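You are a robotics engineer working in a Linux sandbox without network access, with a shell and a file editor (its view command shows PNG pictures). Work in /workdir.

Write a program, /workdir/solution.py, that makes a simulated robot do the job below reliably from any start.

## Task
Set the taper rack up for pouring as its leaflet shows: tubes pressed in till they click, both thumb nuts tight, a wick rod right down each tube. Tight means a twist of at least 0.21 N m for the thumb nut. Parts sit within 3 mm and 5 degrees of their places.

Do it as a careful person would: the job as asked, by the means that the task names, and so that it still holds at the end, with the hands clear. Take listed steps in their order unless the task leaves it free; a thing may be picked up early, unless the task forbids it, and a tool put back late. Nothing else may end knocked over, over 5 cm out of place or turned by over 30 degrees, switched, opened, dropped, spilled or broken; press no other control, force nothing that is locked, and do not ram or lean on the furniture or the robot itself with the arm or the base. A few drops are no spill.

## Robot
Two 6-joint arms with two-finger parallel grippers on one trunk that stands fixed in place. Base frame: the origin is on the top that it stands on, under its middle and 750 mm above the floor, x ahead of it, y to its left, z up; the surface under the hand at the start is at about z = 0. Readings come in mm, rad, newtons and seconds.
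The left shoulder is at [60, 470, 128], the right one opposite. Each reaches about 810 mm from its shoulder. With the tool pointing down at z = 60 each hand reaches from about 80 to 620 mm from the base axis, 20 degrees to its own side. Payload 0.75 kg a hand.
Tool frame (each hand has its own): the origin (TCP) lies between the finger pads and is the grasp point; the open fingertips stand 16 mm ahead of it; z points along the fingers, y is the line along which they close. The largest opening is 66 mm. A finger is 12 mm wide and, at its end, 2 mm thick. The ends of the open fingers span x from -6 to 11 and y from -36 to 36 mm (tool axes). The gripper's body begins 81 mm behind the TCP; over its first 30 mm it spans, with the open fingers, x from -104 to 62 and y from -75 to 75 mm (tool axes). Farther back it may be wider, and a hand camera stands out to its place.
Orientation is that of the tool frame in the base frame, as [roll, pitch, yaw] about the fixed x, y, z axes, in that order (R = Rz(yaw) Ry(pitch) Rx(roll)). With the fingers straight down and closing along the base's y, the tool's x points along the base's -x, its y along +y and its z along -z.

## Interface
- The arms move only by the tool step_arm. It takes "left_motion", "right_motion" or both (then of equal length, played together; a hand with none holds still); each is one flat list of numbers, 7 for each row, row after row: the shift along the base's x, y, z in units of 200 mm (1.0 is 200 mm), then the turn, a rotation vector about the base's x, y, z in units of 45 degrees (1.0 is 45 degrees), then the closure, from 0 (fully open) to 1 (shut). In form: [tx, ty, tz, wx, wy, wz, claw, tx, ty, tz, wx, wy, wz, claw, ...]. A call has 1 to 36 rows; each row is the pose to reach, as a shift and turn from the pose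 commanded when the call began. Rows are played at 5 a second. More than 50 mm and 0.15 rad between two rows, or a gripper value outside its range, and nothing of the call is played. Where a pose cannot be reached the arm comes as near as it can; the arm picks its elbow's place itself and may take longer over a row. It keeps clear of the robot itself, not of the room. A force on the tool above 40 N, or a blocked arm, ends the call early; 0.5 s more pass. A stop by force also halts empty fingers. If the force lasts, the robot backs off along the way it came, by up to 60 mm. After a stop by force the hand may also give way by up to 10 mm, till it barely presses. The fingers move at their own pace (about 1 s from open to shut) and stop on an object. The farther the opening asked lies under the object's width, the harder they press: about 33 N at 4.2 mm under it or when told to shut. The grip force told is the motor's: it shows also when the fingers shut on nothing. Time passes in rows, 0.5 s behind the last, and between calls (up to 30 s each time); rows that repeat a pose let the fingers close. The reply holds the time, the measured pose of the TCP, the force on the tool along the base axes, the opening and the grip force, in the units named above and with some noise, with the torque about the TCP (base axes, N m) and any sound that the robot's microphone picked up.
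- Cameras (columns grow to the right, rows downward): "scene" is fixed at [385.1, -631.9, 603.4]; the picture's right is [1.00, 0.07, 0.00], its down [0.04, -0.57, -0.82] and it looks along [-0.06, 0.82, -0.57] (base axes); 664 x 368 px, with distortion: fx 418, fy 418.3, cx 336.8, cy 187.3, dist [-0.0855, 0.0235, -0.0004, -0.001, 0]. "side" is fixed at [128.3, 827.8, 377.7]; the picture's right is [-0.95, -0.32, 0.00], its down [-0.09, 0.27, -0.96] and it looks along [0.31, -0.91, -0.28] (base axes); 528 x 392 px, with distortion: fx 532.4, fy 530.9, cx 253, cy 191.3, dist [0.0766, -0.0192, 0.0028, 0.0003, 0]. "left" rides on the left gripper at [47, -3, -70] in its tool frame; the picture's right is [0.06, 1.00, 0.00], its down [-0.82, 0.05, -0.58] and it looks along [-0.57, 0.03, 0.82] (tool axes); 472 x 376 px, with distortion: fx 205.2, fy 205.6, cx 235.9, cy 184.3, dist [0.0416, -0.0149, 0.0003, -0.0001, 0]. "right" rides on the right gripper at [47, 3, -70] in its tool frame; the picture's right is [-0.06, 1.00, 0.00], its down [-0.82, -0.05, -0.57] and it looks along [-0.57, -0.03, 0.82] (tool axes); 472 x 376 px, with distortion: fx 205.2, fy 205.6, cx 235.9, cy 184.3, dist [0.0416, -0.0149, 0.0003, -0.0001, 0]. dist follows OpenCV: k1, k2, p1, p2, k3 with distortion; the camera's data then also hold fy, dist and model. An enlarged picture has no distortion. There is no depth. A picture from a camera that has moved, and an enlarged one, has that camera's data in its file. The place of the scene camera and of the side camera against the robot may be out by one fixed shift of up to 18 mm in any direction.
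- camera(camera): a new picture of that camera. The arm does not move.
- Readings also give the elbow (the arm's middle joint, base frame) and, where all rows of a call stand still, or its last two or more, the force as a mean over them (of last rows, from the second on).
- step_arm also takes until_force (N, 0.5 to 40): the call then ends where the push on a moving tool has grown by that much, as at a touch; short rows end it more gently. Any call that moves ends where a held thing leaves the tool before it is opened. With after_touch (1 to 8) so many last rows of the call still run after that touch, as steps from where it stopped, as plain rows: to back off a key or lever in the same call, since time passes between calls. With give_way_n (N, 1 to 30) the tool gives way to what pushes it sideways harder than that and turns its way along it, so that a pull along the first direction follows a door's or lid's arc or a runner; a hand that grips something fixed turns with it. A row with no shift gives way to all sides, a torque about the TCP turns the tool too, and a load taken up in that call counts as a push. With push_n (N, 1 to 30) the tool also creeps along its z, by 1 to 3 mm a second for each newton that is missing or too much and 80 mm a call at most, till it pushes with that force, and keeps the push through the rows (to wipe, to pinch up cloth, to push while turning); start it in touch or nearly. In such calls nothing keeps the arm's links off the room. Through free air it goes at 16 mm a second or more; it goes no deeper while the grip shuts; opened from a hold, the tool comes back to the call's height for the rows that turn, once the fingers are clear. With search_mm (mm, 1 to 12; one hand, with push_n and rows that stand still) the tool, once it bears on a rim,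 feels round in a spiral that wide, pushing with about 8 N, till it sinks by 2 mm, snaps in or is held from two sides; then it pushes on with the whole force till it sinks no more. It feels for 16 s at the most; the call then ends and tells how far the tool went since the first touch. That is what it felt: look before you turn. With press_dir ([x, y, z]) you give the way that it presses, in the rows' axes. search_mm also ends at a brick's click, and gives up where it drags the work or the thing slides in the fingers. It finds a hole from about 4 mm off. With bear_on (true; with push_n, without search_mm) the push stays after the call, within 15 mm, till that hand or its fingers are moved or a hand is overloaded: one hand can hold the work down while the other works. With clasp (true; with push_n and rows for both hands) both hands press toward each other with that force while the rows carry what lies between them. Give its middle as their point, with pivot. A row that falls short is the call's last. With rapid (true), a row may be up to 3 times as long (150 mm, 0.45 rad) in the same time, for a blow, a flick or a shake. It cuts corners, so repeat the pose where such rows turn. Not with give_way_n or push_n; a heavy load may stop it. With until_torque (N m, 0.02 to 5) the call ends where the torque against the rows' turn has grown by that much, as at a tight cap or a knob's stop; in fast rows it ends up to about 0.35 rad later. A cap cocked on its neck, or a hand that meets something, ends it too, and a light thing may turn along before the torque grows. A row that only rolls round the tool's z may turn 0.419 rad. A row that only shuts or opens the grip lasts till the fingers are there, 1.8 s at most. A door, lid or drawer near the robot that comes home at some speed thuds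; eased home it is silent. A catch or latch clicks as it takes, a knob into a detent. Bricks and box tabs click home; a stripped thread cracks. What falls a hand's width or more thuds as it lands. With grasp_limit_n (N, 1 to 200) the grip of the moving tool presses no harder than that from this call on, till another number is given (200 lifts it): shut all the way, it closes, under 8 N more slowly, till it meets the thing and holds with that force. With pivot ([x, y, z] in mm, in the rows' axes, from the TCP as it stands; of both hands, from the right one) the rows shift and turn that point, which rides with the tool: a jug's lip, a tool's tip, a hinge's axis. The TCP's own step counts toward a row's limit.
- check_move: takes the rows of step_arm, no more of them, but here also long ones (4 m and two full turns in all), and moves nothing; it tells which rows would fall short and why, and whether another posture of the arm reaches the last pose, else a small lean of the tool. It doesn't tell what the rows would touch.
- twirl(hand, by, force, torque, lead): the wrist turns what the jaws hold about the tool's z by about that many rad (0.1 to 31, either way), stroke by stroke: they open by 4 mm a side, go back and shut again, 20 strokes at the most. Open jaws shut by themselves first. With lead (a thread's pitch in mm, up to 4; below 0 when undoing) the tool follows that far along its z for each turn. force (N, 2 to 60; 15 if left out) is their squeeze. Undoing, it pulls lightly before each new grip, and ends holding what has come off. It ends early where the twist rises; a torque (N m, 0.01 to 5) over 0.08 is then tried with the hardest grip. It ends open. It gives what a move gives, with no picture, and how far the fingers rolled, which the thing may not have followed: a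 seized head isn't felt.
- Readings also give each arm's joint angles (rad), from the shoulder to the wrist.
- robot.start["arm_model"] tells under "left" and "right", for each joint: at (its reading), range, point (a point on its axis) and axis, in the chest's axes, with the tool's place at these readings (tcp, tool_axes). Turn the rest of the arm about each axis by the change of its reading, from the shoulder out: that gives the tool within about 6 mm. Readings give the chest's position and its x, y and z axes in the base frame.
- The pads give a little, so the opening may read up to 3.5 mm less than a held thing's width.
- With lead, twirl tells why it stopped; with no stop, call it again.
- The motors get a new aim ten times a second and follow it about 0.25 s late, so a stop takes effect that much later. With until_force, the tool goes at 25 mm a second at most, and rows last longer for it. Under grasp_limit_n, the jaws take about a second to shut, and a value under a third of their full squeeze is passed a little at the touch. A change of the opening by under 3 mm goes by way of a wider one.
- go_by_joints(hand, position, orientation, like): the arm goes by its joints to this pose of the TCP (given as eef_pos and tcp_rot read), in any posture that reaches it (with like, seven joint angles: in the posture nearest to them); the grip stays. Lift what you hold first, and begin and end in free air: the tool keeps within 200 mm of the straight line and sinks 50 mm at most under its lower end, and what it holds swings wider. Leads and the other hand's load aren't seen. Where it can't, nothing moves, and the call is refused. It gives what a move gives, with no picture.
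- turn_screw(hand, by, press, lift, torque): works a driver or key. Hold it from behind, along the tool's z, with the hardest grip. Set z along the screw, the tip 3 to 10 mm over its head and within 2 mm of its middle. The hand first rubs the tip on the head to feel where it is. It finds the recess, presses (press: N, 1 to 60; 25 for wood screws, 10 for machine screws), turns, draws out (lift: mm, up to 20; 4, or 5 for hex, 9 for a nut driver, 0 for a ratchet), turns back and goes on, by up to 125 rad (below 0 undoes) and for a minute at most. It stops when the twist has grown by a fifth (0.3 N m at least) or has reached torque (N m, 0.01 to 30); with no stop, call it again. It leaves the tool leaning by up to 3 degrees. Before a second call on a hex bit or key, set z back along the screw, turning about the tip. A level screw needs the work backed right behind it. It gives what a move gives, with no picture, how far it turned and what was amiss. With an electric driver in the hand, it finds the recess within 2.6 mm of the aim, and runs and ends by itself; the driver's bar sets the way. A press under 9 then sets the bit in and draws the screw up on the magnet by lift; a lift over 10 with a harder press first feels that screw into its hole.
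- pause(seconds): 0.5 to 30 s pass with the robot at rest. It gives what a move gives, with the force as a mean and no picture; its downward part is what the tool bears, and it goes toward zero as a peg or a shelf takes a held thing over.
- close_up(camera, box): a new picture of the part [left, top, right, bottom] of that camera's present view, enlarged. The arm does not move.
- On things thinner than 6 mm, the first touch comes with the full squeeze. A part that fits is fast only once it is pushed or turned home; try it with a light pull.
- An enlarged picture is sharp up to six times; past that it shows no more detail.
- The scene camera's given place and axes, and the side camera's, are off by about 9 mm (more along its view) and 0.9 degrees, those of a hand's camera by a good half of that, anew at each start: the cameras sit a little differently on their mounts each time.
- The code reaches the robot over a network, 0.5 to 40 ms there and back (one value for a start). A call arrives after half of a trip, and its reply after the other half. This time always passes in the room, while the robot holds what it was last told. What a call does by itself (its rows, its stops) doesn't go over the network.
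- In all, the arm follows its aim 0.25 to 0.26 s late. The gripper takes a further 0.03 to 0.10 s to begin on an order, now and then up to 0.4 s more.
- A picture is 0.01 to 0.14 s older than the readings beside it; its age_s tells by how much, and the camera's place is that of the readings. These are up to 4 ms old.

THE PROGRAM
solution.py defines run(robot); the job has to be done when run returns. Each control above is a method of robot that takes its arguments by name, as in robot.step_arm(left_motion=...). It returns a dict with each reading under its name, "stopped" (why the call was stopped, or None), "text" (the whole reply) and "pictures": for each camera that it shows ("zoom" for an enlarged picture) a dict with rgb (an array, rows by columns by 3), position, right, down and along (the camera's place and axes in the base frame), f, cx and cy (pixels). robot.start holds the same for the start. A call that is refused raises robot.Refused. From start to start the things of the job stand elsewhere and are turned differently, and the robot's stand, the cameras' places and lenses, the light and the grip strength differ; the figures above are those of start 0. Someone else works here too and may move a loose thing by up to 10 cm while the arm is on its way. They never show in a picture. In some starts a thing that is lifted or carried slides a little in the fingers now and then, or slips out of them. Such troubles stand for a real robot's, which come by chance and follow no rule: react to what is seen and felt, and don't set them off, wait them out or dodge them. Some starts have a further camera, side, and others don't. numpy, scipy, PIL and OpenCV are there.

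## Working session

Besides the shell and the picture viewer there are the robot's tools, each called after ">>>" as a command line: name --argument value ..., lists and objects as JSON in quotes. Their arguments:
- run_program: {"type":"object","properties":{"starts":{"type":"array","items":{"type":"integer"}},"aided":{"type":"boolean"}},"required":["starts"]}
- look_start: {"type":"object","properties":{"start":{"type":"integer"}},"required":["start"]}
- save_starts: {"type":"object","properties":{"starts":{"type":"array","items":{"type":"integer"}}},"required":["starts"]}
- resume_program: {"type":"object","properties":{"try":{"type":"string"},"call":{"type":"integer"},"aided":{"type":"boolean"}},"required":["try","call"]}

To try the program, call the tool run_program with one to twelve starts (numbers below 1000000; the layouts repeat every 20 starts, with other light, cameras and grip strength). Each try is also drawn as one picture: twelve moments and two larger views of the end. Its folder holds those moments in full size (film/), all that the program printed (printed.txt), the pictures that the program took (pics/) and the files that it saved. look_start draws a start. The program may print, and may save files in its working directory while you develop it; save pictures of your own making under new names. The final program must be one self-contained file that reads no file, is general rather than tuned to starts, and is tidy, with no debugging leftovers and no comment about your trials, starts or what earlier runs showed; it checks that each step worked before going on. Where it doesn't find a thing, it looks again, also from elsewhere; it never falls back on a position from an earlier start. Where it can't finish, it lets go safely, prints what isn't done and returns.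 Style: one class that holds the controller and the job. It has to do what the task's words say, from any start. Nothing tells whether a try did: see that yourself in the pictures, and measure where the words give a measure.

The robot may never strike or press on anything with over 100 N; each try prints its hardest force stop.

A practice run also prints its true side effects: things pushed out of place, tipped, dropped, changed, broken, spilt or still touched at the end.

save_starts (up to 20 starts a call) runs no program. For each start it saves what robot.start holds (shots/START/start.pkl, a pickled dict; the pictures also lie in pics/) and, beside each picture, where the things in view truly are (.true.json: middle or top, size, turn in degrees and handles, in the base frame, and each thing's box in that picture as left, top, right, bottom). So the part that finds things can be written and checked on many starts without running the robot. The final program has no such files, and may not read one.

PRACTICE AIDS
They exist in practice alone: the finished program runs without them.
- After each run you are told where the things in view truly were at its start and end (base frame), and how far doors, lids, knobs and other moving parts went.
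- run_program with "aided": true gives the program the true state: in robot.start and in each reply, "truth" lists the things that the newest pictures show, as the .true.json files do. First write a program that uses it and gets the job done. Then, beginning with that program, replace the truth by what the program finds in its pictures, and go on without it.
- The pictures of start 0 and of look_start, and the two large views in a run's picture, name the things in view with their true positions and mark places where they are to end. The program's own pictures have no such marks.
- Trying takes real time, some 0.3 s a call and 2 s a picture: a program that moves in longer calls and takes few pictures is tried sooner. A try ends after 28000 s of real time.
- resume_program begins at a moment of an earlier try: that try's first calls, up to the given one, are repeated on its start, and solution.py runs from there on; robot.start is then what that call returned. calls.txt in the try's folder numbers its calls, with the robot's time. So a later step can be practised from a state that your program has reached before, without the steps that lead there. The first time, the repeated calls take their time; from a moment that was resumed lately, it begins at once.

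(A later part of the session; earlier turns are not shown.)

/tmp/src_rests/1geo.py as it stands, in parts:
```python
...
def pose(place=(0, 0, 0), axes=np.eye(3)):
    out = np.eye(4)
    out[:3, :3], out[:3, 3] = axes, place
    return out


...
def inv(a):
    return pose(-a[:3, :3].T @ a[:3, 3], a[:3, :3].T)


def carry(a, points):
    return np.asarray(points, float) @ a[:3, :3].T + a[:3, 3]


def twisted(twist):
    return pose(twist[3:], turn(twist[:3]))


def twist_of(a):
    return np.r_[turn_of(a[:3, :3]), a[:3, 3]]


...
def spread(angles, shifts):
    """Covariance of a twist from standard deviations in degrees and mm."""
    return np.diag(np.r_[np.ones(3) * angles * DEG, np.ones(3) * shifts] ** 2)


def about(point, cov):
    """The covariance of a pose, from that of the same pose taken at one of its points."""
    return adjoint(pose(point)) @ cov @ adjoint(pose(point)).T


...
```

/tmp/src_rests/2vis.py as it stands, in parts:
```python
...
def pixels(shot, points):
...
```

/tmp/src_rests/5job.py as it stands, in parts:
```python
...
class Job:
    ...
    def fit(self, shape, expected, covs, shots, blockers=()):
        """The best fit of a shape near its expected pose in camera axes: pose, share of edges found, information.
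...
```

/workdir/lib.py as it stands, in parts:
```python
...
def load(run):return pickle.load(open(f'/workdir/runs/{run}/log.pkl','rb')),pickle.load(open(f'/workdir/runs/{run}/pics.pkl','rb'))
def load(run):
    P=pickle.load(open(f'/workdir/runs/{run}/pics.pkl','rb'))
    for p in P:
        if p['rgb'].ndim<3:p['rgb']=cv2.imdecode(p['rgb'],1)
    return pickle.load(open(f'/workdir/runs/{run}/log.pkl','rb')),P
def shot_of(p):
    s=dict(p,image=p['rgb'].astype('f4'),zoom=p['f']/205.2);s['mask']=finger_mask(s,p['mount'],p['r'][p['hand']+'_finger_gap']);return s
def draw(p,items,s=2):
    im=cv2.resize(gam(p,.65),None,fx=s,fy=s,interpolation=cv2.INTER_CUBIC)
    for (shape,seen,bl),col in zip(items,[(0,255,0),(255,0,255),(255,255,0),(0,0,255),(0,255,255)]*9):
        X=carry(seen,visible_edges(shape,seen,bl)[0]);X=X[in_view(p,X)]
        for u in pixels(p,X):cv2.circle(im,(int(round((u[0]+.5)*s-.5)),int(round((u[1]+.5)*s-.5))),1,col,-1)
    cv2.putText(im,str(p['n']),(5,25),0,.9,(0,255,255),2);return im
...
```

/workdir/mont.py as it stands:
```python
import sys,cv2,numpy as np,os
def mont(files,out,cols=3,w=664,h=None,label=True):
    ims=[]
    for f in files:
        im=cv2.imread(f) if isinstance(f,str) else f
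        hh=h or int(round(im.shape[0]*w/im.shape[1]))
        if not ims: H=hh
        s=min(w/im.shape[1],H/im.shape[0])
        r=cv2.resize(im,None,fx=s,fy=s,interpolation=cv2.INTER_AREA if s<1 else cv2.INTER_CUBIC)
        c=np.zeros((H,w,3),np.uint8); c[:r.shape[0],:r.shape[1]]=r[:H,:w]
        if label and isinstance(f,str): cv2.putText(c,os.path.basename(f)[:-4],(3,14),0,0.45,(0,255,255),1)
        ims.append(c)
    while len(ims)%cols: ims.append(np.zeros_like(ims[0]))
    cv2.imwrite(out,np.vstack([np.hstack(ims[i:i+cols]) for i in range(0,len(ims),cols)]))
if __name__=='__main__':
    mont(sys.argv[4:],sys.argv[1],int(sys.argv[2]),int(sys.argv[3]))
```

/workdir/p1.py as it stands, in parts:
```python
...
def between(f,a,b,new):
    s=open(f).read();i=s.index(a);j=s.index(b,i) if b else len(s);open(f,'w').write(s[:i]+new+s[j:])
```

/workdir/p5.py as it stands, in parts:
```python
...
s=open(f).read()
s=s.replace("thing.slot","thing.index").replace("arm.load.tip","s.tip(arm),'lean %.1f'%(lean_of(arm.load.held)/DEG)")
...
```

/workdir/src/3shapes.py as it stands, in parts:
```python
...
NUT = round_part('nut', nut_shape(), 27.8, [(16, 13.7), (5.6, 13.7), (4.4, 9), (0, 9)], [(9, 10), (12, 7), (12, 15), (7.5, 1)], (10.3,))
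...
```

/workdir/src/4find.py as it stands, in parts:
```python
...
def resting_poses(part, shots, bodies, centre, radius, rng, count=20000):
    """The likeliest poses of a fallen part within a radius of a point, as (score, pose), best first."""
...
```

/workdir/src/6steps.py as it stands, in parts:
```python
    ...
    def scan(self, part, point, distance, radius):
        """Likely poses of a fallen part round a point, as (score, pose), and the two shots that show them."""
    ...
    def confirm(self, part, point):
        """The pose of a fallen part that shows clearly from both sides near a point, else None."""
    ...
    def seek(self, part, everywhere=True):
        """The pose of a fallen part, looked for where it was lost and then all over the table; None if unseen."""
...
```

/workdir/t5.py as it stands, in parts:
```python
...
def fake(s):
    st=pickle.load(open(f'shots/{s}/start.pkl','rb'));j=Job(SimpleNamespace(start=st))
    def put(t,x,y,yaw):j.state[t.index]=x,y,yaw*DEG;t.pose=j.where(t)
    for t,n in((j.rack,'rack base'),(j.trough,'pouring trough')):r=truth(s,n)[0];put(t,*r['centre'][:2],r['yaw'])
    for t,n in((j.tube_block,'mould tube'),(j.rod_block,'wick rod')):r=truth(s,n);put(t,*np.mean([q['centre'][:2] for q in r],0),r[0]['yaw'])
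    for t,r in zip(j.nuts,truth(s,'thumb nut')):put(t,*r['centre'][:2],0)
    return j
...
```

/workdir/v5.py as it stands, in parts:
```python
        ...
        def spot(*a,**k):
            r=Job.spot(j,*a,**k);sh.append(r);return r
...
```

```bash
cd /workdir && cat src/7more.py src/7zrun.py
```

```text
    # Tubes and rods: taken from their block, or from where they have fallen

    def plan_pick(self, arm, part, places, tilt):
        """Cost, number and tool pose of the handiest of these upright parts, for a tool at this tilt."""
        plans = []
        for k, where in enumerate(places):
            poses = self.around(arm, carry(where, UP * part.holds[0]), [tilt])
            cost, goal = self.best_pose(arm, poses, part.gaps[0], self.obstacles(axis=where[:3, 3]), 590, 40)
            plans.append((cost + reach(arm, where[:3, 3]) / 200, k, goal))
        return min(plans, key=lambda plan: plan[0])

    def plan_hole(self, arm, part, holes, tilt, hold):
        """Cost, x and tool pose for letting go, at one of the holes, of a part held at this tilt and height."""
        plans, points = [], self.obstacles()
        for x in holes:
            poses = self.around(arm, carry(self.where(self.rack), (x, 0, part.level + hold)), [tilt], part.span)
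            cost, goal = self.best_pose(arm, poses, part.gaps[1], points, part.most, part.headroom)
            plans.append((cost + 3 * (x != holes[0]), x, goal))
        return min(plans, key=lambda plan: plan[0])

    def plan_fetch(self, block, x):
        """The arm and the tilt for bringing a part from its block to a hole."""
        part, best = block.part, (np.inf, self.nearest_arm(self.where(block)[:3, 3]), block.part.tilts[0])
        places = [self.where(block) @ pose(slot) for slot in block.filled or block.slots]
        for arm, tilt in itertools.product(self.arms, part.tilts):
            cost = self.plan_hole(arm, part, [x], tilt, part.holds[0])[0]
            if cost < best[0]:
                best = min(best, (cost + self.plan_pick(arm, part, places, tilt)[0], arm, tilt), key=lambda plan: plan[0])
        return best[1:]

    def retrieve(self, part, holes, last):
        """Takes up a fallen part so that it can go into one of the holes, if need be after laying it in the open.
        Unless it is the last, it is left for later if it is hard to find or to get at."""
        hold = part.holds[:2][-1]
        choices = {arm.hand: [(self.plan_hole(arm, part, holes, tilt, hold)[0], tilt, hold) for tilt in part.tilts]
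                   for arm in self.arms}
        for _ in range(3):
            where = self.seek(part, last)
            if where is None:
                return False
            cost, goal, arm = min(((*self.plan_grip(arm, part, where, choices[arm.hand]), arm) for arm in self.arms),
                                  key=lambda plan: plan[0])
            if cost < 10:
                self.pick_up(arm, part, where, goal)
                return True
            cost, goal, arm = self.plan_shift(part, where)
            if goal is None or cost > 10 and not last:
                return False
            self.pick_up(arm, part, where, goal)
            taker = min(self.arms, key=lambda arm: choices[arm.hand][-1][0])
            self.lay_down(arm, taker, (part.tilts[-1], hold))
        return False

    def fetch(self, block, holes):
        part, (arm, tilt) = block.part, self.plan_fetch(block, holes[0])
        found = self.standing(block, self.inspect(arm, block))[:len(holes)]
        if len(found) == len(holes):
            self.lost.pop(part.name, None)
        if len(found) in (0, len(holes)) or part.name in self.lost:
            block.filled = [slot for slot, _ in found]
        if (part.name in self.lost or not found) and self.retrieve(part, holes, not found):
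            return
        if not found:
            raise RuntimeError(f'no further {part.name} is to be had')
        _, k, pick = self.plan_pick(arm, part, [where for _, where in found], tilt)
        if pick is None:
            raise RuntimeError(f'the {block.name} is out of reach')
        others = [slot for slot in block.filled if slot != found[k][0]]
        block.filled = others
        try:
            self.grasp(arm, pick, part.gaps[0], part, found[k][1])
        finally:
            block.filled = others if arm.load else others + [found[k][0]]
        self.lift(arm, 45)

    def take(self, block, done):
        """Sees to it that a hand holds a tube or rod; returns the arm, a hole that is not done and the pose for it."""
        arm = self.nearest_arm(self.where(block)[:3, 3])
        holes = sorted(set(HOLES) - set(done), key=lambda x: -reach(arm, carry(self.where(self.rack), (x, 0, 0))))
        if not self.carrier():
            self.fetch(block, holes)
        arm = self.carrier()
        if arm.load.source is None or arm.load.tries:
            self.check_lean(arm)
        _, x, goal = self.plan_hole(arm, block.part, holes, lean_of(arm.load.held) / DEG, inv(arm.load.held)[2, 3])
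        if goal is None:
            self.put_back(arm)
            raise RuntimeError(f'the rack is out of reach with the {block.part.name} held like this')
        return arm, x, goal

    # Tubes

    def set_tube(self):
        if not self.carrier():
            self.swing_rack()
        arm, x, goal = self.take(self.tube_block, self.tubes_in)
        seat, ahead = self.where(self.rack) @ pose((x, 0, BASE_TOP)), unit(goal[:3, 0] * (-1, -1, 0))
        over = leaned(arm, self.upright(arm, goal, raised(seat, 28)), self.tip(arm))
        backs = np.linspace(0, 2 * max(0, lean_of(arm.load.held) / DEG - 25), 4)
        view = self.best_pose(arm, [(-back / 20, pose(-back * ahead) @ over) for back in backs], 22, self.obstacles(), 600)[1]
        self.fly(arm, over if view is None else view, until_force=10)
        shots = self.look_at_rack(arm, carry(seat, surface([box((-50, -50, 0), (50, 50, 0)), drum(0, 0, 0, 125, 12)])))
        self.check_load(arm, shots, spread((3, 3, 0.01), (2, 2, 6)))
        seat, latched = pose(ahead * (0, 0, 2.5, -2.5, 5, -5)[arm.load.tries % 6]) @ self.on_rack(x, BASE_TOP), self.latched
        if np.linalg.norm((carry(self.tool(arm), self.tip(arm)) - seat[:3, 3])[:2]) > 12:
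            self.travel(arm, leaned(arm, self.upright(arm, goal, raised(seat, 20)), self.tip(arm)), 10, until_force=10)
        self.settle(arm, self.upright(arm, goal, raised(seat, 4)), self.tip(arm))
        arm.load.tries += 1
        for depth, force in ((26, 9), (8, 12)):
            self.sink(arm, depth, force)
            if self.latched > latched:
                self.tubes_in.append(x)
                self.add_to_rack(TUBE, x, TUBE_TOP)
                return self.release(arm, TUBE.gaps[1])
        raise RuntimeError('the tube does not click in')

    def press_tubes(self):
        """Presses on the tubes, by their rim or their rod, till all that were heard to pop out have clicked again."""
        tips = np.array([3.0, 0.0, 16.0])
        for x in list(dict.fromkeys(self.rods_in[::-1] + self.tubes_in[::-1])) * 2:
            if self.latched >= len(self.tubes_in):
                return
            top, gap = (ROD_TOP, 2) if x in self.rods_in else (TUBE_TOP, 13)
            arm = self.nearest_arm(self.on_rack(x, 0)[:3, 3])
            self.inspect(arm, self.rack)
            point = self.on_rack(x, top + 3)[:3, 3]
            poses = [(cost, goal @ pose(-tips)) for cost, goal in self.around(arm, point, range(0, 31, 3), 90)]
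            goal = self.best_pose(arm, poses, gap, self.obstacles(axis=point), 590, 12)[1]
            if goal is None:
                raise RuntimeError('a tube is out of reach')
            arm.claw = 1 - gap / 66
            self.fly(arm, leaned(arm, raised(goal, 25), tips))
            self.settle(arm, raised(goal, 9), tips)
            self.sink(arm, 24, 11)
            self.lift(arm, 40)
        if self.latched < len(self.tubes_in):
            raise RuntimeError('a tube that has popped out does not click in again')

    # Trough

    def plan_ends(self, arm, where, held):
        """Cost and tool pose for a trough that lies like this in the fingers to be there, either way round."""
        poses = self.facing(arm, [where @ flat(0, 0, yaw) @ inv(held) for yaw in (0, np.pi)])
        high = where[2, 3] > 50
        return self.best_pose(arm, poses, 60, self.obstacles(but=self.trough) - 50 * UP * high, 580, 45 * high)

    def plan_trough(self, arms, where):
        """The arm and its pose for taking the trough from there, such that it can also set it on the rack."""
        plans = []
        for arm, tilt in itertools.product(arms, (0, 8, 16, 24)):
            held = inv(pose((0, 0, 21), tool_axes(0, tilt * DEG)))
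            cost, pick = self.plan_ends(arm, where, held)
            plans.append((cost + self.plan_ends(arm, raised(self.where(self.rack), SHOULDER_TOP), held)[0] + tilt / 30, arm, pick))
        cost, arm, pick = min(plans, key=lambda plan: plan[0])
        if np.isinf(cost):
            raise RuntimeError('the trough is out of reach')
        return arm, pick

    def take_trough(self, arm, where):
        self.grasp(arm, self.plan_trough([arm], where)[1], 62, TROUGH, where, self.trough)
        self.trough.pose = None
        self.lift(arm, 45)

    def check_trough(self, arm):
        """Tells whether the trough lies on the posts' shoulders; one that sits higher on the rack is taken up again."""
        where = self.check_seat(arm, TROUGH, 0, SHOULDER_TOP, spread((3, 4, 1.5), (3, 3, 8)))
        if where is None:
            return False
        off = carry(inv(self.on_rack(0, SHOULDER_TOP)) @ where, [(x, 0, 0) for x in POSTS]) - np.outer(POSTS, (1, 0, 0))
        if np.abs(off).max() > 3:
            self.take_trough(arm, where)
            return False
        self.add_to_rack(TROUGH, 0, SHOULDER_TOP)
        self.trough_on, self.rack.focus = True, 80
        return True

    def set_trough(self):
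        trough = self.trough
        if trough.pose is None and not self.carrier():
            arm = self.nearest_arm(self.rack.pose[:3, 3])
            self.view(arm, self.on_rack(0, SHOULDER_TOP)[:3, 3], 220, bearing(arm, self.rack.pose[:3, 3]))
            if self.check_trough(arm):
                return
            if not arm.load:
                self.suppose(trough, (*self.lost.pop('trough', self.rack.pose[:3, 3])[:2], 0), (50, 50, 1))
                self.inspect(self.nearest_arm(self.where(trough)[:3, 3]), trough)
        if not self.carrier():
            arm = self.plan_trough(self.arms, self.where(trough))[0]
            self.inspect(arm, trough)
            self.take_trough(arm, trough.pose)
        arm, ends = self.carrier(), [(x, 0, 0) for x in POSTS]
        self.check_load(arm, self.inspect(arm, self.rack)[:1], spread((0.5, 3, 0.5), (2, 0.5, 2)))
        held, seat = arm.load.held, self.on_rack(0, SHOULDER_TOP)
        goals = self.facing(arm, [seat @ flat(0, 0, yaw) @ inv(held) for yaw in (0, np.pi)])
        goal = self.best_pose(arm, goals, 60, self.obstacles() - 50 * UP, 605, 30)[1]
        if goal is None:
            self.put_back(arm)
            raise RuntimeError('the rack is out of reach with the trough held like this')
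        self.fly(arm, raised(goal, 36))
        self.settle(arm, raised(goal, 27), carry(held, ends), 0.6)
        self.sink(arm, 18, 6)
        if carry(inv(seat) @ self.tool(arm) @ held, ends)[:, 2].max() > 14:
            raise RuntimeError('the trough does not go down over the studs')
        self.release(arm, 62)
        if not self.check_trough(arm):
            raise RuntimeError('the trough does not lie on the posts')

    # Thumb nuts

    def plan_nut(self, arm, nut, tilts):
        poses = self.around(arm, carry(nut.pose, (0, 0, 20.5)), tilts)
        return self.best_pose(arm, poses, 42, self.obstacles(but=nut), 595, 20)

    def take_nut(self, arm, nut, tilts):
        self.inspect(arm, nut)
        goal = self.plan_nut(arm, nut, tilts)[1]
        if goal is None:
            raise RuntimeError('a nut is out of reach')
        self.grasp(arm, goal, 42, NUT, nut.pose, nut)
        nut.pose = None
        self.lift(arm, 45)

    def note_nut(self, where):
        nut = next(nut for nut in self.nuts if nut.pose is None)
        self.suppose(nut, (*where[:2, 3], 0), (4, 4, 0.1))
        nut.pose = self.where(nut)
        self.lost.pop('nut', None)
        return nut

    def right_nut(self, taker, last):
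        """Finds a fallen nut and, grip by grip, stands it upright on the table."""
        for _ in range(6):
            where = self.seek(NUT, last)
            if where is None:
                return
            if where[2, 2] > 0.97 and abs(where[2, 3]) < 5:
                self.note_nut(where)
                return
            _, goal, arm = self.plan_shift(NUT, where)
            if goal is None:
                return
            self.pick_up(arm, NUT, where, goal)
            if where[2, 2] < -0.5:
                self.lay_down(arm, arm, (50, NUT.holds[0]))
            else:
                self.lay_down(arm, taker)

    def fetch_nut(self, arm):
        """Takes a nut straight from above; one that cannot be had like that is first set down in the open."""
        known = sum(nut.pose is not None for nut in self.nuts)
        if known + len(self.nuts_on) < len(POSTS) and ('nut' in self.lost or not known):
            self.right_nut(arm, not known)
        rated = [(self.plan_nut(arm, nut, [0])[0], reach(arm, nut.pose[:3, 3]), nut) for nut in self.nuts if nut.pose is not None]
        if not rated:
            raise RuntimeError('no further nut is to be had')
        cost, _, nut = min(rated, key=lambda entry: 1000 * (entry[0] > 4) + entry[1])
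        if cost > 4:
            tilts = range(0, 31, 10)
            helper = min(self.arms, key=lambda helper: self.plan_nut(helper, nut, tilts)[0])
            self.take_nut(helper, nut, tilts)
            nut = self.note_nut(self.lay_down(helper, arm))
        self.take_nut(arm, nut, [0])

    def face_stud(self, arm, x):
        """Looks at a stud from close by; returns the hand's azimuth for the work on it."""
        top = carry(self.where(self.rack), (x, 0, STUD_TOP))
        azimuth = bearing(arm, top) + wrap(heading(self.where(self.rack)[:3, 1]) - bearing(arm, top), np.pi)
        self.view(arm, top, 150, azimuth)
        self.take_aim(arm)
        self.look_at_rack(arm, top + surface([box((-40, -40, -12), (40, 40, -12))]))
        return azimuth

    def over_stud(self, arm, x, z):
        return carry(inv(self.on_rack(x, z)) @ self.tool(arm), self.tip(arm))[2]

    def start_nut(self, arm, x):
        """Puts a nut on the plain end of a stud; returns the height of its underside."""
        azimuth = self.face_stud(arm, x)
        self.check_load(arm, [self.shoot_load(arm)], spread((2, 2, 0.01), 2))
        goal = self.upright(arm, pose(axes=tool_axes(azimuth)), self.on_rack(x, STUD_TOP))
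        if goal[2, 2] > -np.cos(8 * DEG):
            self.lay_down(arm, arm)
            raise RuntimeError('the nut has swung in the fingers')
        self.travel(arm, leaned(arm, raised(goal, 14), self.tip(arm), 605), 10)
        self.settle(arm, raised(goal, 4), self.tip(arm), 0.6)
        self.sink(arm, 14, 6, 0.8)
        height = self.over_stud(arm, x, STUD_TOP)
        if height > -2.2:
            raise RuntimeError('the nut does not go on its stud')
        if height < -8:
            self.lift(arm, 35)
            self.lay_down(arm, arm)
            raise RuntimeError('the nut meets no thread')
        self.nuts_on.append(x)
        arm.load = None
        return STUD_TOP - 4

    def resume_nut(self, arm, x):
        """Brings the open fingers round a nut that is on its stud; returns the height of its underside."""
        azimuth = self.face_stud(arm, x)
        where = self.check_seat(arm, NUT, x, PLATE_TOP + 4, spread((2, 2, 0.01), (1, 1, 5)))
        if where is None:
            self.nuts_on.remove(x)
            self.lost['nut'] = self.on_rack(x, 0)[:3, 3]
            raise RuntimeError('the nut is no longer on its stud')
        bottom = max(PLATE_TOP, carry(inv(self.rack.pose), where[:3, 3])[2])
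        goal, arm.claw = pose(self.on_rack(x, bottom + 20.5)[:3, 3], tool_axes(azimuth)), 1 - 42 / 66
        self.travel(arm, leaned(arm, raised(goal, 25), self.tip(arm), 605), 10)
        self.settle(arm, goal, self.tip(arm), 0.6)
        return bottom

    def wrist_room(self, arm, way):
        """How far the last joint can still turn clockwise (way 1) or back (way -1), with that sign."""
        return 2.8 * way - np.sign(arm.axes[ROLL] @ arm.tool[:3, 2]) * self.angles(arm)[ROLL]

    def new_grip(self, arm, x, bottom, force):
        """Opens, winds the wrist back, follows the nut down and grips it with that force."""
        self.jaws(arm, 42)
        self.roll(arm, self.wrist_room(arm, -1))
        self.step(arm, [np.r_[np.zeros(5), -np.clip(self.over_stud(arm, x, bottom + 4.5), -1.0, 2.2)]])
        self.jaws(arm, 0, grasp_limit_n=force)
        if not 23 < self.sense(arm, 'finger_gap') < 31:
            raise RuntimeError('the nut is not between the fingers')

    def tighten(self, arm):
        """Turns in small steps till the twist is well over the mark or the pads slip; returns the twist in N m."""
        twists = [0.0]
        while len(twists) < 16 and max(twists) < 0.37 and (len(twists) < 6 or max(twists) > 0.12):
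            self.play(arm, [np.r_[arm.aim[:, 2] * angle, 0, 0, 0] for angle in (0.02, 0.04, 0.04, 0.04, 0.04)])
            twists.append(self.sense(arm, 'moment')[2])
        return np.mean(sorted(twists)[-2:]) - WRIST_FRICTION

    def run_down(self, arm, x, bottom):
        """Spins a nut down with a light grip, stroke by stroke, and tightens it with the full grip."""
        self.jaws(arm, 0, grasp_limit_n=10)
        for _ in range(14):
            angle, near = self.wrist_room(arm, 1), bottom < PLATE_TOP + 2
            stopped = self.roll(arm, angle, **({'until_torque': 0.1} if near else {}))['stopped']
            bottom -= angle * PITCH / (2 * np.pi)
            if stopped or bottom < PLATE_TOP - 0.3:
                self.new_grip(arm, x, PLATE_TOP, 200)
                if self.tighten(arm) > TIGHT:
                    return self.release(arm, 44)
            self.new_grip(arm, x, max(bottom - 0.5, PLATE_TOP), 10)
        raise RuntimeError('the nut does not get tight')

    def set_nut(self):
        free = set(self.nuts_on if len(self.nuts_on) > len(self.nuts_tight) else POSTS) - set(self.nuts_tight)
        x = min(free, key=lambda x: reach(self.left, carry(self.where(self.rack), (x, 0, 0))))
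        arm = self.nearest_arm(carry(self.where(self.rack), (x, 0, 0)))
        if self.carrier() and not arm.load:
            self.lay_down(self.carrier(), arm)
        if x not in self.nuts_on and not arm.load:
            self.fetch_nut(arm)
        self.run_down(arm, x, self.resume_nut(arm, x) if x in self.nuts_on else self.start_nut(arm, x))
        where = self.check_seat(arm, NUT, x, PLATE_TOP, spread((1, 1, 0.01), (1, 1, 5)))
        if where is None or carry(inv(self.rack.pose), where[:3, 3])[2] > PLATE_TOP + 2.5:
            raise RuntimeError('the nut does not sit on the trough')
        self.nuts_tight.append(x)
        self.add_to_rack(NUT, x, PLATE_TOP)

    # Wick rods

    def check_rod(self, arm, x):
        """Tells whether a rod is right down the tube at x; one that stands higher is drawn out again."""
        where = self.check_seat(arm, ROD, x, ROD_TOP, spread((2, 2, 0.01), (2.5, 2.5, 7)))
        if where is None:
            return False
        if carry(inv(self.rack.pose), where[:3, 3])[2] < ROD_TOP + 6:
            self.rods_in.append(x)
            self.add_to_rack(ROD, x, ROD_TOP)
            return True
        pick = min((self.plan_pick(arm, ROD, [where], tilt) for tilt in ROD.tilts), key=lambda plan: plan[0])[2]
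        if pick is not None:
            self.grasp(arm, pick, ROD.gaps[1], ROD, where)
            arm.load.source = None
            self.lift(arm, 90)
        return False

    def set_rod(self):
        if 'rod' in self.lost and not self.carrier():
            arm = self.nearest_arm(self.rack.pose[:3, 3])
            self.inspect(arm, self.rack)
            if any(not arm.load and self.check_rod(arm, x) for x in HOLES if x not in self.rods_in):
                return
        arm, x, goal = self.take(self.rod_block, self.rods_in)
        tilt = min(lean_of(arm.load.held), 35 * DEG)
        self.view(arm, carry(self.where(self.rack), (x, 0, TUBE_TOP)), 185 / np.cos(tilt + 0.2), heading(goal[:3, 2]), tilt)
        self.check_load(arm, [self.look_at_rack(arm)[0], self.shoot_load(arm)], spread((0.6, 0.6, 0.01), (1, 1, 3)), 0)
        goal, held = self.upright(arm, goal, self.on_rack(x, TUBE_TOP)), arm.load.held
        path = [leaned(arm, raised(goal, z), carry(held, (0, 0, -ROD_LENGTH - 0.7 * min(z, 0))), 572)
                for z in np.linspace(14, ROD.level - ROD_LENGTH - TUBE_TOP, 19)]
        self.fly(arm, leaned(arm, raised(path[0], 18), self.tip(arm)))
        self.settle(arm, path[0], self.tip(arm), 1.0)
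        arm.load.tries += 1
        if not self.descend(arm, path, 8):
            raise RuntimeError('the rod met something on the way down')
        self.release(arm, ROD.gaps[1])
        if not self.check_rod(arm, x):
            self.lost['rod'] = self.on_rack(x, 0)[:3, 3]
            raise RuntimeError('the rod is not down its tube')

    # The job

    def recover(self):
        """Frees fingers that hold nothing of their own accord, and takes the hands up and away from the mast."""
        for arm in self.arms:
            if not arm.load and not arm.parked and self.sense(arm, 'finger_gap') > 3:
                self.jaws(arm, self.sense(arm, 'finger_gap') + 12, grasp_limit_n=200)
            self.rise(arm)
            if np.linalg.norm(self.tool(arm)[:2, 3]) < 200:
                self.travel(arm, leaned(arm, pose((90, 0, 0)) @ self.tool(arm)))

    def persist(self, step, tries=8):
        for attempt in range(1, tries + 1):
            try:
                if attempt > 1:
                    self.recover()
                return step()
            except (RuntimeError, np.linalg.LinAlgError) as mishap:
                if attempt == tries:
                    raise RuntimeError(str(mishap)) from mishap
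                print(f'Trying again: {mishap}.')

    def finish(self):
        if self.carrier():
            self.put_back(self.carrier())
        for arm in self.arms:
            self.park(arm)

    def run(self):
        try:
            self.persist(self.survey, 3)
            for step, count in ((self.set_tube, 4), (self.set_trough, 1), (self.set_nut, 2), (self.set_rod, 4)):
                for _ in range(count):
                    self.persist(step)
                    self.persist(self.press_tubes, 3)
        except RuntimeError as mishap:
            print(f'Giving up: {mishap}.')
        try:
            self.recover()
            self.persist(self.finish, 3)
        except RuntimeError as mishap:
            print(f'The hands are not parked: {mishap}.')
        missing = {'tubes to click in': len(HOLES) - min(self.latched, len(self.tubes_in)),
                   'trough to put on': 1 - self.trough_on, 'nuts to tighten': len(POSTS) - len(self.nuts_tight),
                   'rods to put in': len(HOLES) - len(self.rods_in)}
        left = ', '.join(f'{count} {what}' for what, count in missing.items() if count)
        print(f'Not done: {left}.' if left else 'The rack is set up.')
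```

```bash
cd /workdir && cat src/8dev.py src/9run.py x_a.py x_drop.py p1.py | head -200; cat lib.py
```

```text
import pickle,time,traceback
np.set_printoptions(precision=2,suppress=True,linewidth=200)
U6=np.r_[[1/DEG]*3,1,1,1]
class Dev(Job):
    def __init__(s,robot,ck=None):
        s.log=[];s.pics=[];s.t0=time.time();s.n=0;s.fits=[];s.quiet=0;s.cnt={}
        if ck: s.__dict__.update(pickle.loads(ck));s.robot=robot;print('resumed',s.n,robot.start.get('clock'),s.reading['clock'])
        else: Job.__init__(s,robot)
        s.log.append(dict(name='start',kw={},r={k:v for k,v in robot.start.items() if k!='pictures'},n=s.n))
    def say(s,*a):print(f'#{s.n} t{s.reading["clock"]:.0f}',*a)
    def check(s,name):
        s.say('CHECKPOINT',name)
        pickle.dump({k:v for k,v in s.__dict__.items() if k not in('robot','log','pics','fits','t0')},open(f'ck_{name}.pkl','wb'))
    def call(s,name,**kw):
        s.n+=1;r=Job.call(s,name,**kw)
        s.log.append(dict(name=name,kw=kw,r={k:v for k,v in r.items() if k!='pictures'},n=s.n))
        for c,p in r.get('pictures',{}).items():
            s.pics.append(dict(p,hand=kw.get('camera'),n=s.n,tag=getattr(s,'tag',None),r={k:v for k,v in s.reading.items() if k not in('pictures','text')}))
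        s.truths(r)
        if r.get('stopped') or r.get('heard'):s.say('  ',name,'STOP',str(r.get('stopped')).split('; the commanded')[0].replace('the force on the tool changed by as much as was asked','until_force'),'HEARD',r.get('heard'))
        return r
    def shoot(s,arm,points=None):
        sh=Job.shoot(s,arm,points);sh['n']=s.n;s.pics[-1].update(mount=arm.mount,camera=s.camera(sh));return sh
    def fit(s,shape,expected,cov,shots,blockers=()):
        f=Job.fit(s,shape,expected,cov,shots,blockers);s.share=f[1];s.moved=twist_of(inv(expected)@f[0])*U6
        s.fits.append(dict(shape=shape,expected=expected,cov=cov,ns=[x['n'] for x in shots],blockers=blockers,seen=f[0],share=f[1],who=traceback.extract_stack()[-2].name));return f
    def locate(s,thing,shots,*a,**k):
        ok=Job.locate(s,thing,shots,*a,**k);s.say('locate',shots[0]['arm'].hand,thing.name,ok,'%.2f'%s.share,s.state[thing.index]*[1,1,1/DEG],'moved',s.moved);return ok
    def spot(s,*a,**k):
        r=Job.spot(s,*a,**k);s.say('  spot %.2f'%s.share,s.moved);return r
    def check_load(s,arm,*a,**k):
        r=Job.check_load(s,arm,*a,**k);s.say('  load %.2f'%s.share,s.moved,'tip',s.tip(arm),'lean %.1f'%(lean_of(arm.load.held)/DEG));return r
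    def check_lean(s,arm):
        a=lean_of(arm.load.held);Job.check_lean(s,arm);W=s.tool(arm)@arm.load.held
        s.say('  lean %.1f -> %.1f'%(a/DEG,lean_of(arm.load.held)/DEG),'centre',carry(W,arm.load.part.middle),'tilt %.1f'%(np.arccos(W[2,2])/DEG))
    def descend(s,arm,path,f):
        r=Job.descend(s,arm,path,f);s.say('  descend',r,apart(path[-1],s.tool(arm))*U6);return r
    def settle(s,arm,goal,points,*a,**k):
        n=s.n;Job.settle(s,arm,goal,points,*a,**k);s.say('  settle',s.n-n,(carry(s.tool(arm),points)-carry(goal,points)).ravel(),'stretch %.0f tilt %.0f'%(stretch(arm,goal),np.arccos(min(1,-goal[2,2]))/DEG))
    def lift(s,arm,h,*a,**k):
        T=s.tool(arm);Job.lift(s,arm,h,*a,**k);s.say('  lift',h,apart(T,s.tool(arm))*U6,'gap',s.sense(arm,'finger_gap'),'grip',s.sense(arm,'gripper_force'),'F',s.sense(arm,'ft_force'))
    def grasp(s,arm,goal,*a,**k):
        Job.grasp(s,arm,goal,*a,**k);nm=arm.load.part.name;s.cnt[nm]=s.cnt.get(nm,0)+1;s.pending=list(s.drops.get((nm,s.cnt[nm]),()));s.say('  grasp miss',apart(goal,s.tool(arm))*U6,'held',arm.load.held[:3,3])
    def sink(s,arm,*a,**k):
        T=s.tool(arm);r=Job.sink(s,arm,*a,**k);s.say('  sink',a,apart(T,s.tool(arm))[3:],'F',s.sense(arm,'ft_force'),'latched',s.latched);return r
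    def over_stud(s,arm,x,z):
        r=Job.over_stud(s,arm,x,z);s.say('  over stud',z,'%.1f'%r);return r
    def check_seat(s,arm,part,x,z,cov):
        r=Job.check_seat(s,arm,part,x,z,cov);print('seat',part.name,x,None if r is None else carry(inv(s.on_rack(x,z)),r[:3,3]).round(1));return r
    def scan(s,part,point,*a):
        t=time.time();r=Job.scan(s,part,point,*a);s.say('  scan',part.name,point,a,'%.1fs'%(time.time()-t),*['%.2f %s %s;'%(c,carry(w,part.middle).round(),w[:3,2]) for c,w in r[0][:4]]);return r
    def confirm(s,part,point):
        r=Job.confirm(s,part,point);s.say('  confirm',None if r is None else (carry(r,part.middle),r[:3,2]));return r
    def plan_grip(s,arm,part,where,ch):
        t=time.time();r=Job.plan_grip(s,arm,part,where,ch);s.say('  plan_grip',arm.hand,len(ch),'%.1f'%r[0],None if r[1] is None else ('lean %.0f tilt %.0f'%(lean_of(inv(r[1])@where)/DEG,np.arccos(min(1,-r[1][2,2]))/DEG),(inv(where)@r[1])[:3,3]),'%.1fs'%(time.time()-t));return r
    def set_down(s,arm,goal,*a):
        s.say('  set_down',arm.hand,goal[:3,3],goal[:3,2]);r=Job.set_down(s,arm,goal,*a);s.say('  down at',r[:3,3],r[:3,2]);return r
    drops={};pending=None
    def glide(s,arm,end,pace,**k):
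        if arm.load and s.pending:
            s.pending[0]-=1
            if s.pending[0]<0:
                f=s.pending[1];s.pending=None;a=s.angles(arm);Job.glide(s,arm,a+f*(end-a),pace,**k)
                print('forced drop',arm.load.part.name,s.tool(arm)[:3,3].round());s.jaws(arm,arm.load.part.width+20);s.call('pause',seconds=.5);s.jaws(arm,0)
        return Job.glide(s,arm,end,pace,**k)
    def roll(s,arm,angle,*a,**k):
        r=Job.roll(s,arm,angle,*a,**k)
        if angle>0:s.tell(arm,'stroke %.1f'%angle)
        return r
    def tighten(s,arm):
        n=len(s.log);r=Job.tighten(s,arm);print('twist %.3f'%r);s.say('  tighten',[l['r'][arm.hand+'_moment'][2] for l in s.log[n:]],'F',s.sense(arm,'ft_force'));return r
    def persist(s,step,*a,**k):
        def wrapped():
            if step.__name__!='press_tubes' or s.latched<len(s.tubes_in):s.say('=====',step.__name__)
            return step()
        return Job.persist(s,wrapped,*a,**k)
    def truths(s,r):
        for t in r.get('truth',[]):
            k=(t['name'],tuple(t['centre']),t['tilt'])
            if k not in s.__dict__.setdefault('seen_truth',set()):
                s.seen_truth.add(k)
                if s.n>40:print('      TRUE',t['name'],t['centre'],t['yaw'],t['tilt'],t['foot_top_z'])
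    def tell(s,a,tag):
        s.say('  ',tag,'F',s.sense(a,'ft_force'),'M',s.sense(a,'moment'),'gap',s.sense(a,'finger_gap'))
    def true(s,*names):
        for t in s.call('camera',camera='scene').get('truth',[]):
            if t['name'] in names:print('   TRUE',t['name'],t['centre'],t['yaw'],t['tilt'],t['foot_top_z'])
    def save(s):
        for p in s.pics:p['rgb']=cv2.imencode('.png',p['rgb'])[1]
        pickle.dump(s.log,open('log.pkl','wb'));pickle.dump(s.pics,open('pics.pkl','wb'));pickle.dump(s.fits,open('fits.pkl','wb'))
CK=None
def run(robot):
    import io,contextlib
    s=Dev(robot,CK);out=io.StringIO();res='ok'
    with contextlib.redirect_stdout(out):
        try: res=experiment(s) or res
        except Exception as e: print(traceback.format_exc());res=repr(e)
    open('out.txt','w').write(out.getvalue());s.save();print(res,'wall %.0f clock %.0f'%(time.time()-s.t0,s.reading['clock']),'latched',s.latched,*[l for l in out.getvalue().split('\n') if l[:1].isalpha() and not l.startswith('seat')],sep=' | ')


def run(robot):
    Job(robot).run()
def experiment(s):
    s.run()
def experiment(s):
    rng=np.random.default_rng(int(abs(s.reading['left_eef_pos'][0]*10+s.reading['right_eef_pos'][1]*100)))
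    d=lambda:(int(rng.choice([0,1,2,2])),round(rng.uniform(.3,1),2))
    s.drops={('tube',int(rng.integers(1,5))):d(),('nut',int(rng.integers(1,3))):d(),('rod',int(rng.integers(1,5))):d()}
    print('drops',s.drops);s.run()
import re
def sub(f,a,b):
    s=open(f).read();assert s.count(a)==1,(f,a,s.count(a));open(f,'w').write(s.replace(a,b))
def between(f,a,b,new):
    s=open(f).read();i=s.index(a);j=s.index(b,i) if b else len(s);open(f,'w').write(s[:i]+new+s[j:])
import pickle,time,glob,sys,json
exec(compile(''.join(open(_f).read() for _f in sorted(glob.glob('/workdir/src/[1-7]*.py'))),'src','exec'))
from mont import mont
np.set_printoptions(precision=2,suppress=True,linewidth=200)
def gam(p,g=.7):return np.ascontiguousarray((255*(p['rgb'][:,:,::-1]/255.)**g).astype('u1'))
def rd(r,h):return pose(r[h+'_eef_pos'],Rotation.from_euler('xyz',r[h+'_tcp_rot']).as_matrix())
def load(run):return pickle.load(open(f'/workdir/runs/{run}/log.pkl','rb')),pickle.load(open(f'/workdir/runs/{run}/pics.pkl','rb'))
def load(run):
    P=pickle.load(open(f'/workdir/runs/{run}/pics.pkl','rb'))
    for p in P:
        if p['rgb'].ndim<3:p['rgb']=cv2.imdecode(p['rgb'],1)
    return pickle.load(open(f'/workdir/runs/{run}/log.pkl','rb')),P
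def shot_of(p):
    s=dict(p,image=p['rgb'].astype('f4'),zoom=p['f']/205.2);s['mask']=finger_mask(s,p['mount'],p['r'][p['hand']+'_finger_gap']);return s
def draw(p,items,s=2):
    im=cv2.resize(gam(p,.65),None,fx=s,fy=s,interpolation=cv2.INTER_CUBIC)
    for (shape,seen,bl),col in zip(items,[(0,255,0),(255,0,255),(255,255,0),(0,0,255),(0,255,255)]*9):
        X=carry(seen,visible_edges(shape,seen,bl)[0]);X=X[in_view(p,X)]
        for u in pixels(p,X):cv2.circle(im,(int(round((u[0]+.5)*s-.5)),int(round((u[1]+.5)*s-.5))),1,col,-1)
    cv2.putText(im,str(p['n']),(5,25),0,.9,(0,255,255),2);return im
def show(run,ns,cols=3,w=620,out='pics/m.png'):
    L,P=load(run);F=pickle.load(open(f'/workdir/runs/{run}/fits.pkl','rb'))
    return [draw(shot_of(p),[(f['shape'],f['seen'],f['blockers']) for f in F if p['n'] in f['ns']]) if 'mount' in p else gam(p) for p in P if p['n'] in ns]
def ofit(shape,e,cov,shots,bl=()):
    rng=np.random.default_rng(0)
    st=[e]+search(shape,e,cov,shots[0],bl,rng);b=max((refine(shape,x,e,cov,shots[:1],bl) for x in st),key=lambda f:f[1])
    return refine(shape,b[0],e,cov,shots,bl)
def tune(mk,x0,cases,steps=(.5,.25,.1)):
    x=np.array(x0,float);sc=lambda x:np.mean([refine(mk(*x),st,e,c,sh,bl)[1] for st,e,c,sh,bl in cases]);b=sc(x);print('start',b)
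    for d in steps:
        for _ in range(4):
            imp=0
            for i in range(len(x)):
                for sg in(1,-1):
                    y=x.copy();y[i]+=sg*d;v=sc(y)
                    if v>b+1e-4:x,b,imp=y,v,1
            if not imp:break
    print(x,b);return x
def trace(run,a,b,h):
    for l in pickle.load(open(f'/workdir/runs/{run}/log.pkl','rb')):
        r=l['r'];m=l['kw'].get(h+'_motion')
        if a<=l['n']<=b and m:print(l['n'],len(m)//7,np.array(m[-7:-4])*200,'%.2f'%m[-1],r[h+'_eef_pos'],r[h+'_ft_force'],r[h+'_finger_gap'],r[h+'_joint angles'],r.get('heard') or '',r.get('stopped') or '',[k for k in r if not k.startswith(('left_','right_','chest','text','stopped','clock','heard','left j','right j'))])
```

```bash
cd /workdir && sed -n 98,156p src/5job.py
```

```text
        for twist in twists:
            change = twist - path[-1]
            count = 1 + int(max(np.linalg.norm(change[:3]) / 0.145, np.linalg.norm(change[3:]) / 48))
            path += list(np.linspace(path[-1], twist, count + 1)[1:])
        return self.play(arm, path[1:37], **options)

    def glide(self, arm, end, pace, **options):
        """A straight, eased move of the TCP to these joint angles, led by the joints' dead bands."""
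        start = self.angles(arm)
        first, jacobian = forward(arm, start)
        before, lead = first, arm.way * dead_band(jacobian)
        whole = apart(first, forward(arm, end)[0])
        count = int(min(30, 1 + max(np.linalg.norm(whole[3:]) / pace, np.linalg.norm(whole[:3]) / 0.085)))
        way, twists = arm.way, []
        for part in np.r_[np.arange(1, count + 1) / count, 1]:
            part = part * part * (3 - 2 * part)
            there, jacobian = forward(arm, start + part * (end - start))
            there[:3, 3] = first[:3, 3] + part * whole[3:]
            way = np.clip(way + np.linalg.lstsq(jacobian, apart(before, there), rcond=None)[0] / 0.002, -1, 1)
            twists.append(apart(first, there) + jacobian @ (way * dead_band(jacobian) - lead))
            before = there
        arm.way, arm.parked = way, False
        reply = self.step(arm, twists, **options)
        if not (options and reply['stopped']) and np.linalg.norm(apart(self.read(arm), there)[3:]) > 30:
            raise RuntimeError('the arm does not get where it should')
        return reply

    def travel(self, arm, goal, pace=28.0, **options):
        start, end = self.angles(arm), self.angles_for(arm, goal)
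        if np.linalg.norm(end - start) > 2.6:
            self.glide(arm, (start + end) / 2, pace, **options)
        return self.glide(arm, end, pace, **options)

    def tip(self, arm):
        """The end of the fingers or of what they hold, in tool axes."""
        return carry(arm.load.held, arm.load.part.tip) if arm.load else 16 * UP

    def aloft(self, arm, goal):
        """The pose over this one at which the hand and its load pass above everything, however they turn."""
        tip = self.tip(arm)
        return leaned(arm, raised(goal, max(0, SAFE_HEIGHT + np.linalg.norm(tip) - goal[2, 3])), tip)

    def rise(self, arm):
        if self.tool(arm)[2, 3] - np.linalg.norm(self.tip(arm)) < SAFE_HEIGHT - 15:
            self.travel(arm, self.aloft(arm, self.tool(arm)))

    def other(self, arm):
        return self.right if arm is self.left else self.left

    def park(self, arm):
        if not arm.parked:
            self.rise(arm)
            side = np.sign(arm.shoulder[1])
            self.travel(arm, pose((290, 400 * side, 280), tool_axes(-20 * DEG * side)))
            arm.parked = True

    def fly(self, arm, goal, **options):
        """Up, across and down to a pose, with the other arm out of the way."""
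        self.park(self.other(arm))
```

```bash
cd /workdir && export OMP_NUM_THREADS=1 OPENBLAS_NUM_THREADS=1 && cat > p14.py <<'E'
from p1 import *
between('src/6steps.py','    def confirm(self, part, point):','    def seek(','''    def confirm(self, part, point):
        """The pose of a fallen part that shows clearly from both sides near a point, else None."""
        found, shots = self.scan(part, point, 230, 25)
        best, cov = (0.68 if part is NUT else 0.62, None), about(part.middle, spread((3, 3, 0.01), 2 if part is NUT else 3))
        for score, where in found[:5]:
            starts = [pose((x, y, 0)) @ where for x, y in ((0, 0), (2, 0), (-2, 0), (0, 2), (0, -2))[:5 if part is NUT else 1]]
            fits = [max((self.spot(part.shape, start, [cov], [shot]) for start in starts), key=lambda fit: fit[1]) for shot in shots]
            again = [self.spot(part.shape, fit[0], [cov], [shot]) for fit, shot in zip(fits[::-1], shots)]
            (one, first), (two, second) = (max(pair, key=lambda fit: fit[1]) for pair in zip(fits, again))
            share = (first + second + min(first, second)) / 3 + score - found[0][0]
            if score > 0.17 and share > best[0]:
                best = share, one @ twisted(twist_of(inv(one) @ two) / 2)
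        return best[1]

''')
E
cp -r src old/src13 && python3 p14.py && sed -i 's/S=np.array.*$/S=0/; s/^        m=(S.sum.*$//; s/,\[(int(k),round.*$/)/' v5.py && cat v5.py && time python3 v5.py
```

```text
from lib import *
from t5 import fake
for run,cases in (('023_start8',((56,58,(264,195)),(154,156,(347,-149)),(174,176,(352,-145)))),('022_start5',((57,59,(100,289)),(149,151,(240,-163)),(174,176,(203,-25)),(192,194,(205,-19)),(221,223,(284,-76)),(225,227,(203,-30)))),('022_start8',((72,74,(217,333)),(96,98,(198,217)),(111,113,(197,217))))):
    L,P=load(run);P={p['n']:p for p in P};j=fake(int(run[-1]))
    for n in j.nuts:n.pose=None
    for a,b,pt in cases:
        if a not in P:a=max(n for n in P if n<b)
        shots=[dict(shot_of(P[n]),arm=getattr(j,P[n]['hand'])) for n in(a,b)]
        j.camera=lambda s:s['camera'];sh=[]
        def scan(part,point,d,r):
            f=resting_poses(part,shots,[(j.whole(t)[1],j.where(t)) for t in j.known()],point,r+2,j.rng);print('   ',*['%.2f %s;'%(c,w[:3,2]) for c,w in f[:5]]);return f,shots
        def spot(*a,**k):
            r=Job.spot(j,*a,**k);sh.append(r);return r
        j.scan=scan;j.spot=spot;t=time.time();w=j.confirm(NUT,np.r_[pt,10.]);S=0

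        print(run,a,None if w is None else (carry(w,NUT.middle),w[:3,2]),'%.0fs'%(time.time()-t))
    0.39 [ 0.01  0.   -1.  ]; 0.31 [-0.01  0.02  1.  ];
023_start8 56 (array([266.45, 199.05,   8.69]), array([ 0.01,  0.01, -1.  ])) 5s
    0.35 [-0.01 -0.01 -1.  ]; 0.32 [0.01 0.   1.  ];
023_start8 154 (array([ 346.04, -145.08,    7.17]), array([-0.,  0.,  1.])) 5s
    0.33 [-0.01  0.01 -1.  ]; 0.32 [-0.  0.  1.];
023_start8 174 (array([ 352.05, -141.18,    7.91]), array([-0.02, -0.  , -1.  ])) 6s
    0.53 [-0.02  0.    1.  ];
022_start5 57 (array([100.29, 289.63,   8.43]), array([-0.01,  0.01,  1.  ])) 4s
    0.34 [ 0.01  0.01 -1.  ]; 0.32 [ 0.01 -0.02  1.  ];
022_start5 149 (array([ 238.24, -161.27,    7.9 ]), array([-0.01, -0.01, -1.  ])) 5s
    0.33 [0.86 0.5  0.01]; 0.26 [-0.85 -0.5   0.16];
022_start5 174 (array([198.13, -23.29,  14.29]), array([0.85, 0.52, 0.  ])) 8s
    0.32 [ 0.88  0.48 -0.01]; 0.26 [-0.87 -0.48  0.15];
022_start5 192 (array([202.06, -20.86,  14.52]), array([0.87, 0.49, 0.01])) 7s
    0.12 [-0.99 -0.01  0.17]; 0.12 [ 0.56 -0.83  0.05]; 0.12 [ 0.99  0.01 -0.14]; 0.11 [-0.33  0.94  0.05]; 0.11 [-0.99 -0.09  0.08];
022_start5 221 None 10s
    0.32 [ 0.4  -0.62  0.68];
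022_start5 225 (array([203.05, -27.01,  13.63]), array([ 0.41, -0.6 ,  0.69])) 4s
    0.40 [-0.  0. -1.];
022_start8 72 (array([217.89, 335.94,   7.63]), array([ 0.01,  0.01, -1.  ])) 4s
    0.35 [ 0.12 -0.99  0.01]; 0.28 [-0.12  0.99  0.03];
022_start8 96 (array([197.  , 220.71,  12.86]), array([ 0.13, -0.99, -0.01])) 6s
    0.34 [ 0.13 -0.99  0.01]; 0.26 [-0.12  0.99 -0.03];
022_start8 111 (array([197.1 , 220.62,  13.27]), array([ 0.13, -0.99, -0.  ])) 6s
real	1m12.978s
user	1m10.724s
sys	0m2.228s
```

```bash
cd /workdir && export OMP_NUM_THREADS=1 OPENBLAS_NUM_THREADS=1 && cat > v8.py <<'E'
from lib import *
from t5 import fake
run='023_start8'
L,P=load(run);P={p['n']:p for p in P};j=fake(8)
for n in j.nuts:n.pose=None
ims=[]
for a,b,pt in ((154,156,(347,-149)),(174,176,(352,-145))):
    shots=[dict(shot_of(P[n]),arm=getattr(j,P[n]['hand'])) for n in(a,b)]
    j.camera=lambda s:s['camera']
    f=resting_poses(NUT,shots,[],np.r_[pt,10.],27,j.rng)
    for c,w in f[:2]:
        for sh in shots:
            cov=about(NUT.middle,spread((3,3,.01),2))
            r=[j.spot(NUT.shape,pose((x,y,0))@w,[cov],[sh]) for x,y in ((0,0),(2,0),(-2,0),(0,2),(0,-2),(3,3),(-3,-3),(3,-3),(-3,3))]
            print(sh['n'],w[:3,2],[round(x[1],2) for x in r],[carry(x[0],NUT.middle) for x in r[:1]],carry(max(r,key=lambda x:x[1])[0],NUT.middle))
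            b_=max(r,key=lambda x:x[1])
            im=draw(sh,[(NUT.shape,inv(sh['camera'])@b_[0],())],3)
            u=pixels(sh,carry(inv(sh['camera'])@w,NUT.middle))*3;u=u.astype(int)
            ims.append(im[max(0,u[1]-200):u[1]+200,max(0,u[0]-200):u[0]+200])
cv2.imwrite('pics/m.png',np.vstack([np.hstack([cv2.resize(i,(400,400)) for i in ims[k:k+4]]) for k in (0,4)]))
E
python3 v8.py
```

```text
154 [ 0.01 -0.01 -1.  ] [np.float64(0.47), np.float64(0.56), np.float64(0.52), np.float64(0.49), np.float64(0.47), np.float64(0.9), np.float64(0.51), np.float64(0.9), np.float64(0.52)] [array([ 345.83, -144.13,    6.38])] [ 348.28 -143.54    8.82]
156 [ 0.01 -0.01 -1.  ] [np.float64(0.9), np.float64(0.9), np.float64(0.89), np.float64(0.9), np.float64(0.67), np.float64(0.9), np.float64(0.49), np.float64(0.48), np.float64(0.9)] [array([ 345.14, -144.59,    7.71])] [ 345.28 -143.89    6.55]
154 [ 0.01 -0.01  1.  ] [np.float64(0.74), np.float64(0.77), np.float64(0.59), np.float64(0.72), np.float64(0.57), np.float64(0.77), np.float64(0.53), np.float64(0.76), np.float64(0.52)] [array([ 346.63, -144.06,    7.81])] [ 347.18 -143.88    6.83]
156 [ 0.01 -0.01  1.  ] [np.float64(0.6), np.float64(0.59), np.float64(0.6), np.float64(0.6), np.float64(0.72), np.float64(0.77), np.float64(0.72), np.float64(0.52), np.float64(0.58)] [array([ 345.76, -147.26,    6.84])] [ 345.04 -145.27    4.99]
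174 [ 0.  0. -1.] [np.float64(0.46), np.float64(0.89), np.float64(0.48), np.float64(0.44), np.float64(0.51), np.float64(0.89), np.float64(0.5), np.float64(0.89), np.float64(0.5)] [array([ 350.91, -141.19,    5.82])] [ 354.13 -140.84    7.73]
176 [ 0.  0. -1.] [np.float64(0.89), np.float64(0.87), np.float64(0.89), np.float64(0.86), np.float64(0.65), np.float64(0.9), np.float64(0.47), np.float64(0.48), np.float64(0.84)] [array([ 350.92, -141.3 ,    6.23])] [ 350.98 -140.96    5.6 ]
174 [0.02 0.02 1.  ] [np.float64(0.73), np.float64(0.77), np.float64(0.53), np.float64(0.74), np.float64(0.62), np.float64(0.76), np.float64(0.5), np.float64(0.74), np.float64(0.55)] [array([ 351.71, -141.56,    8.04])] [ 352.29 -141.49    7.11]
176 [0.02 0.02 1.  ] [np.float64(0.59), np.float64(0.62), np.float64(0.56), np.float64(0.55), np.float64(0.75), np.float64(0.62), np.float64(0.53), np.float64(0.45), np.float64(0.61)] [array([ 351.32, -140.85,    7.44])] [ 350.72 -143.9     7.04]
```

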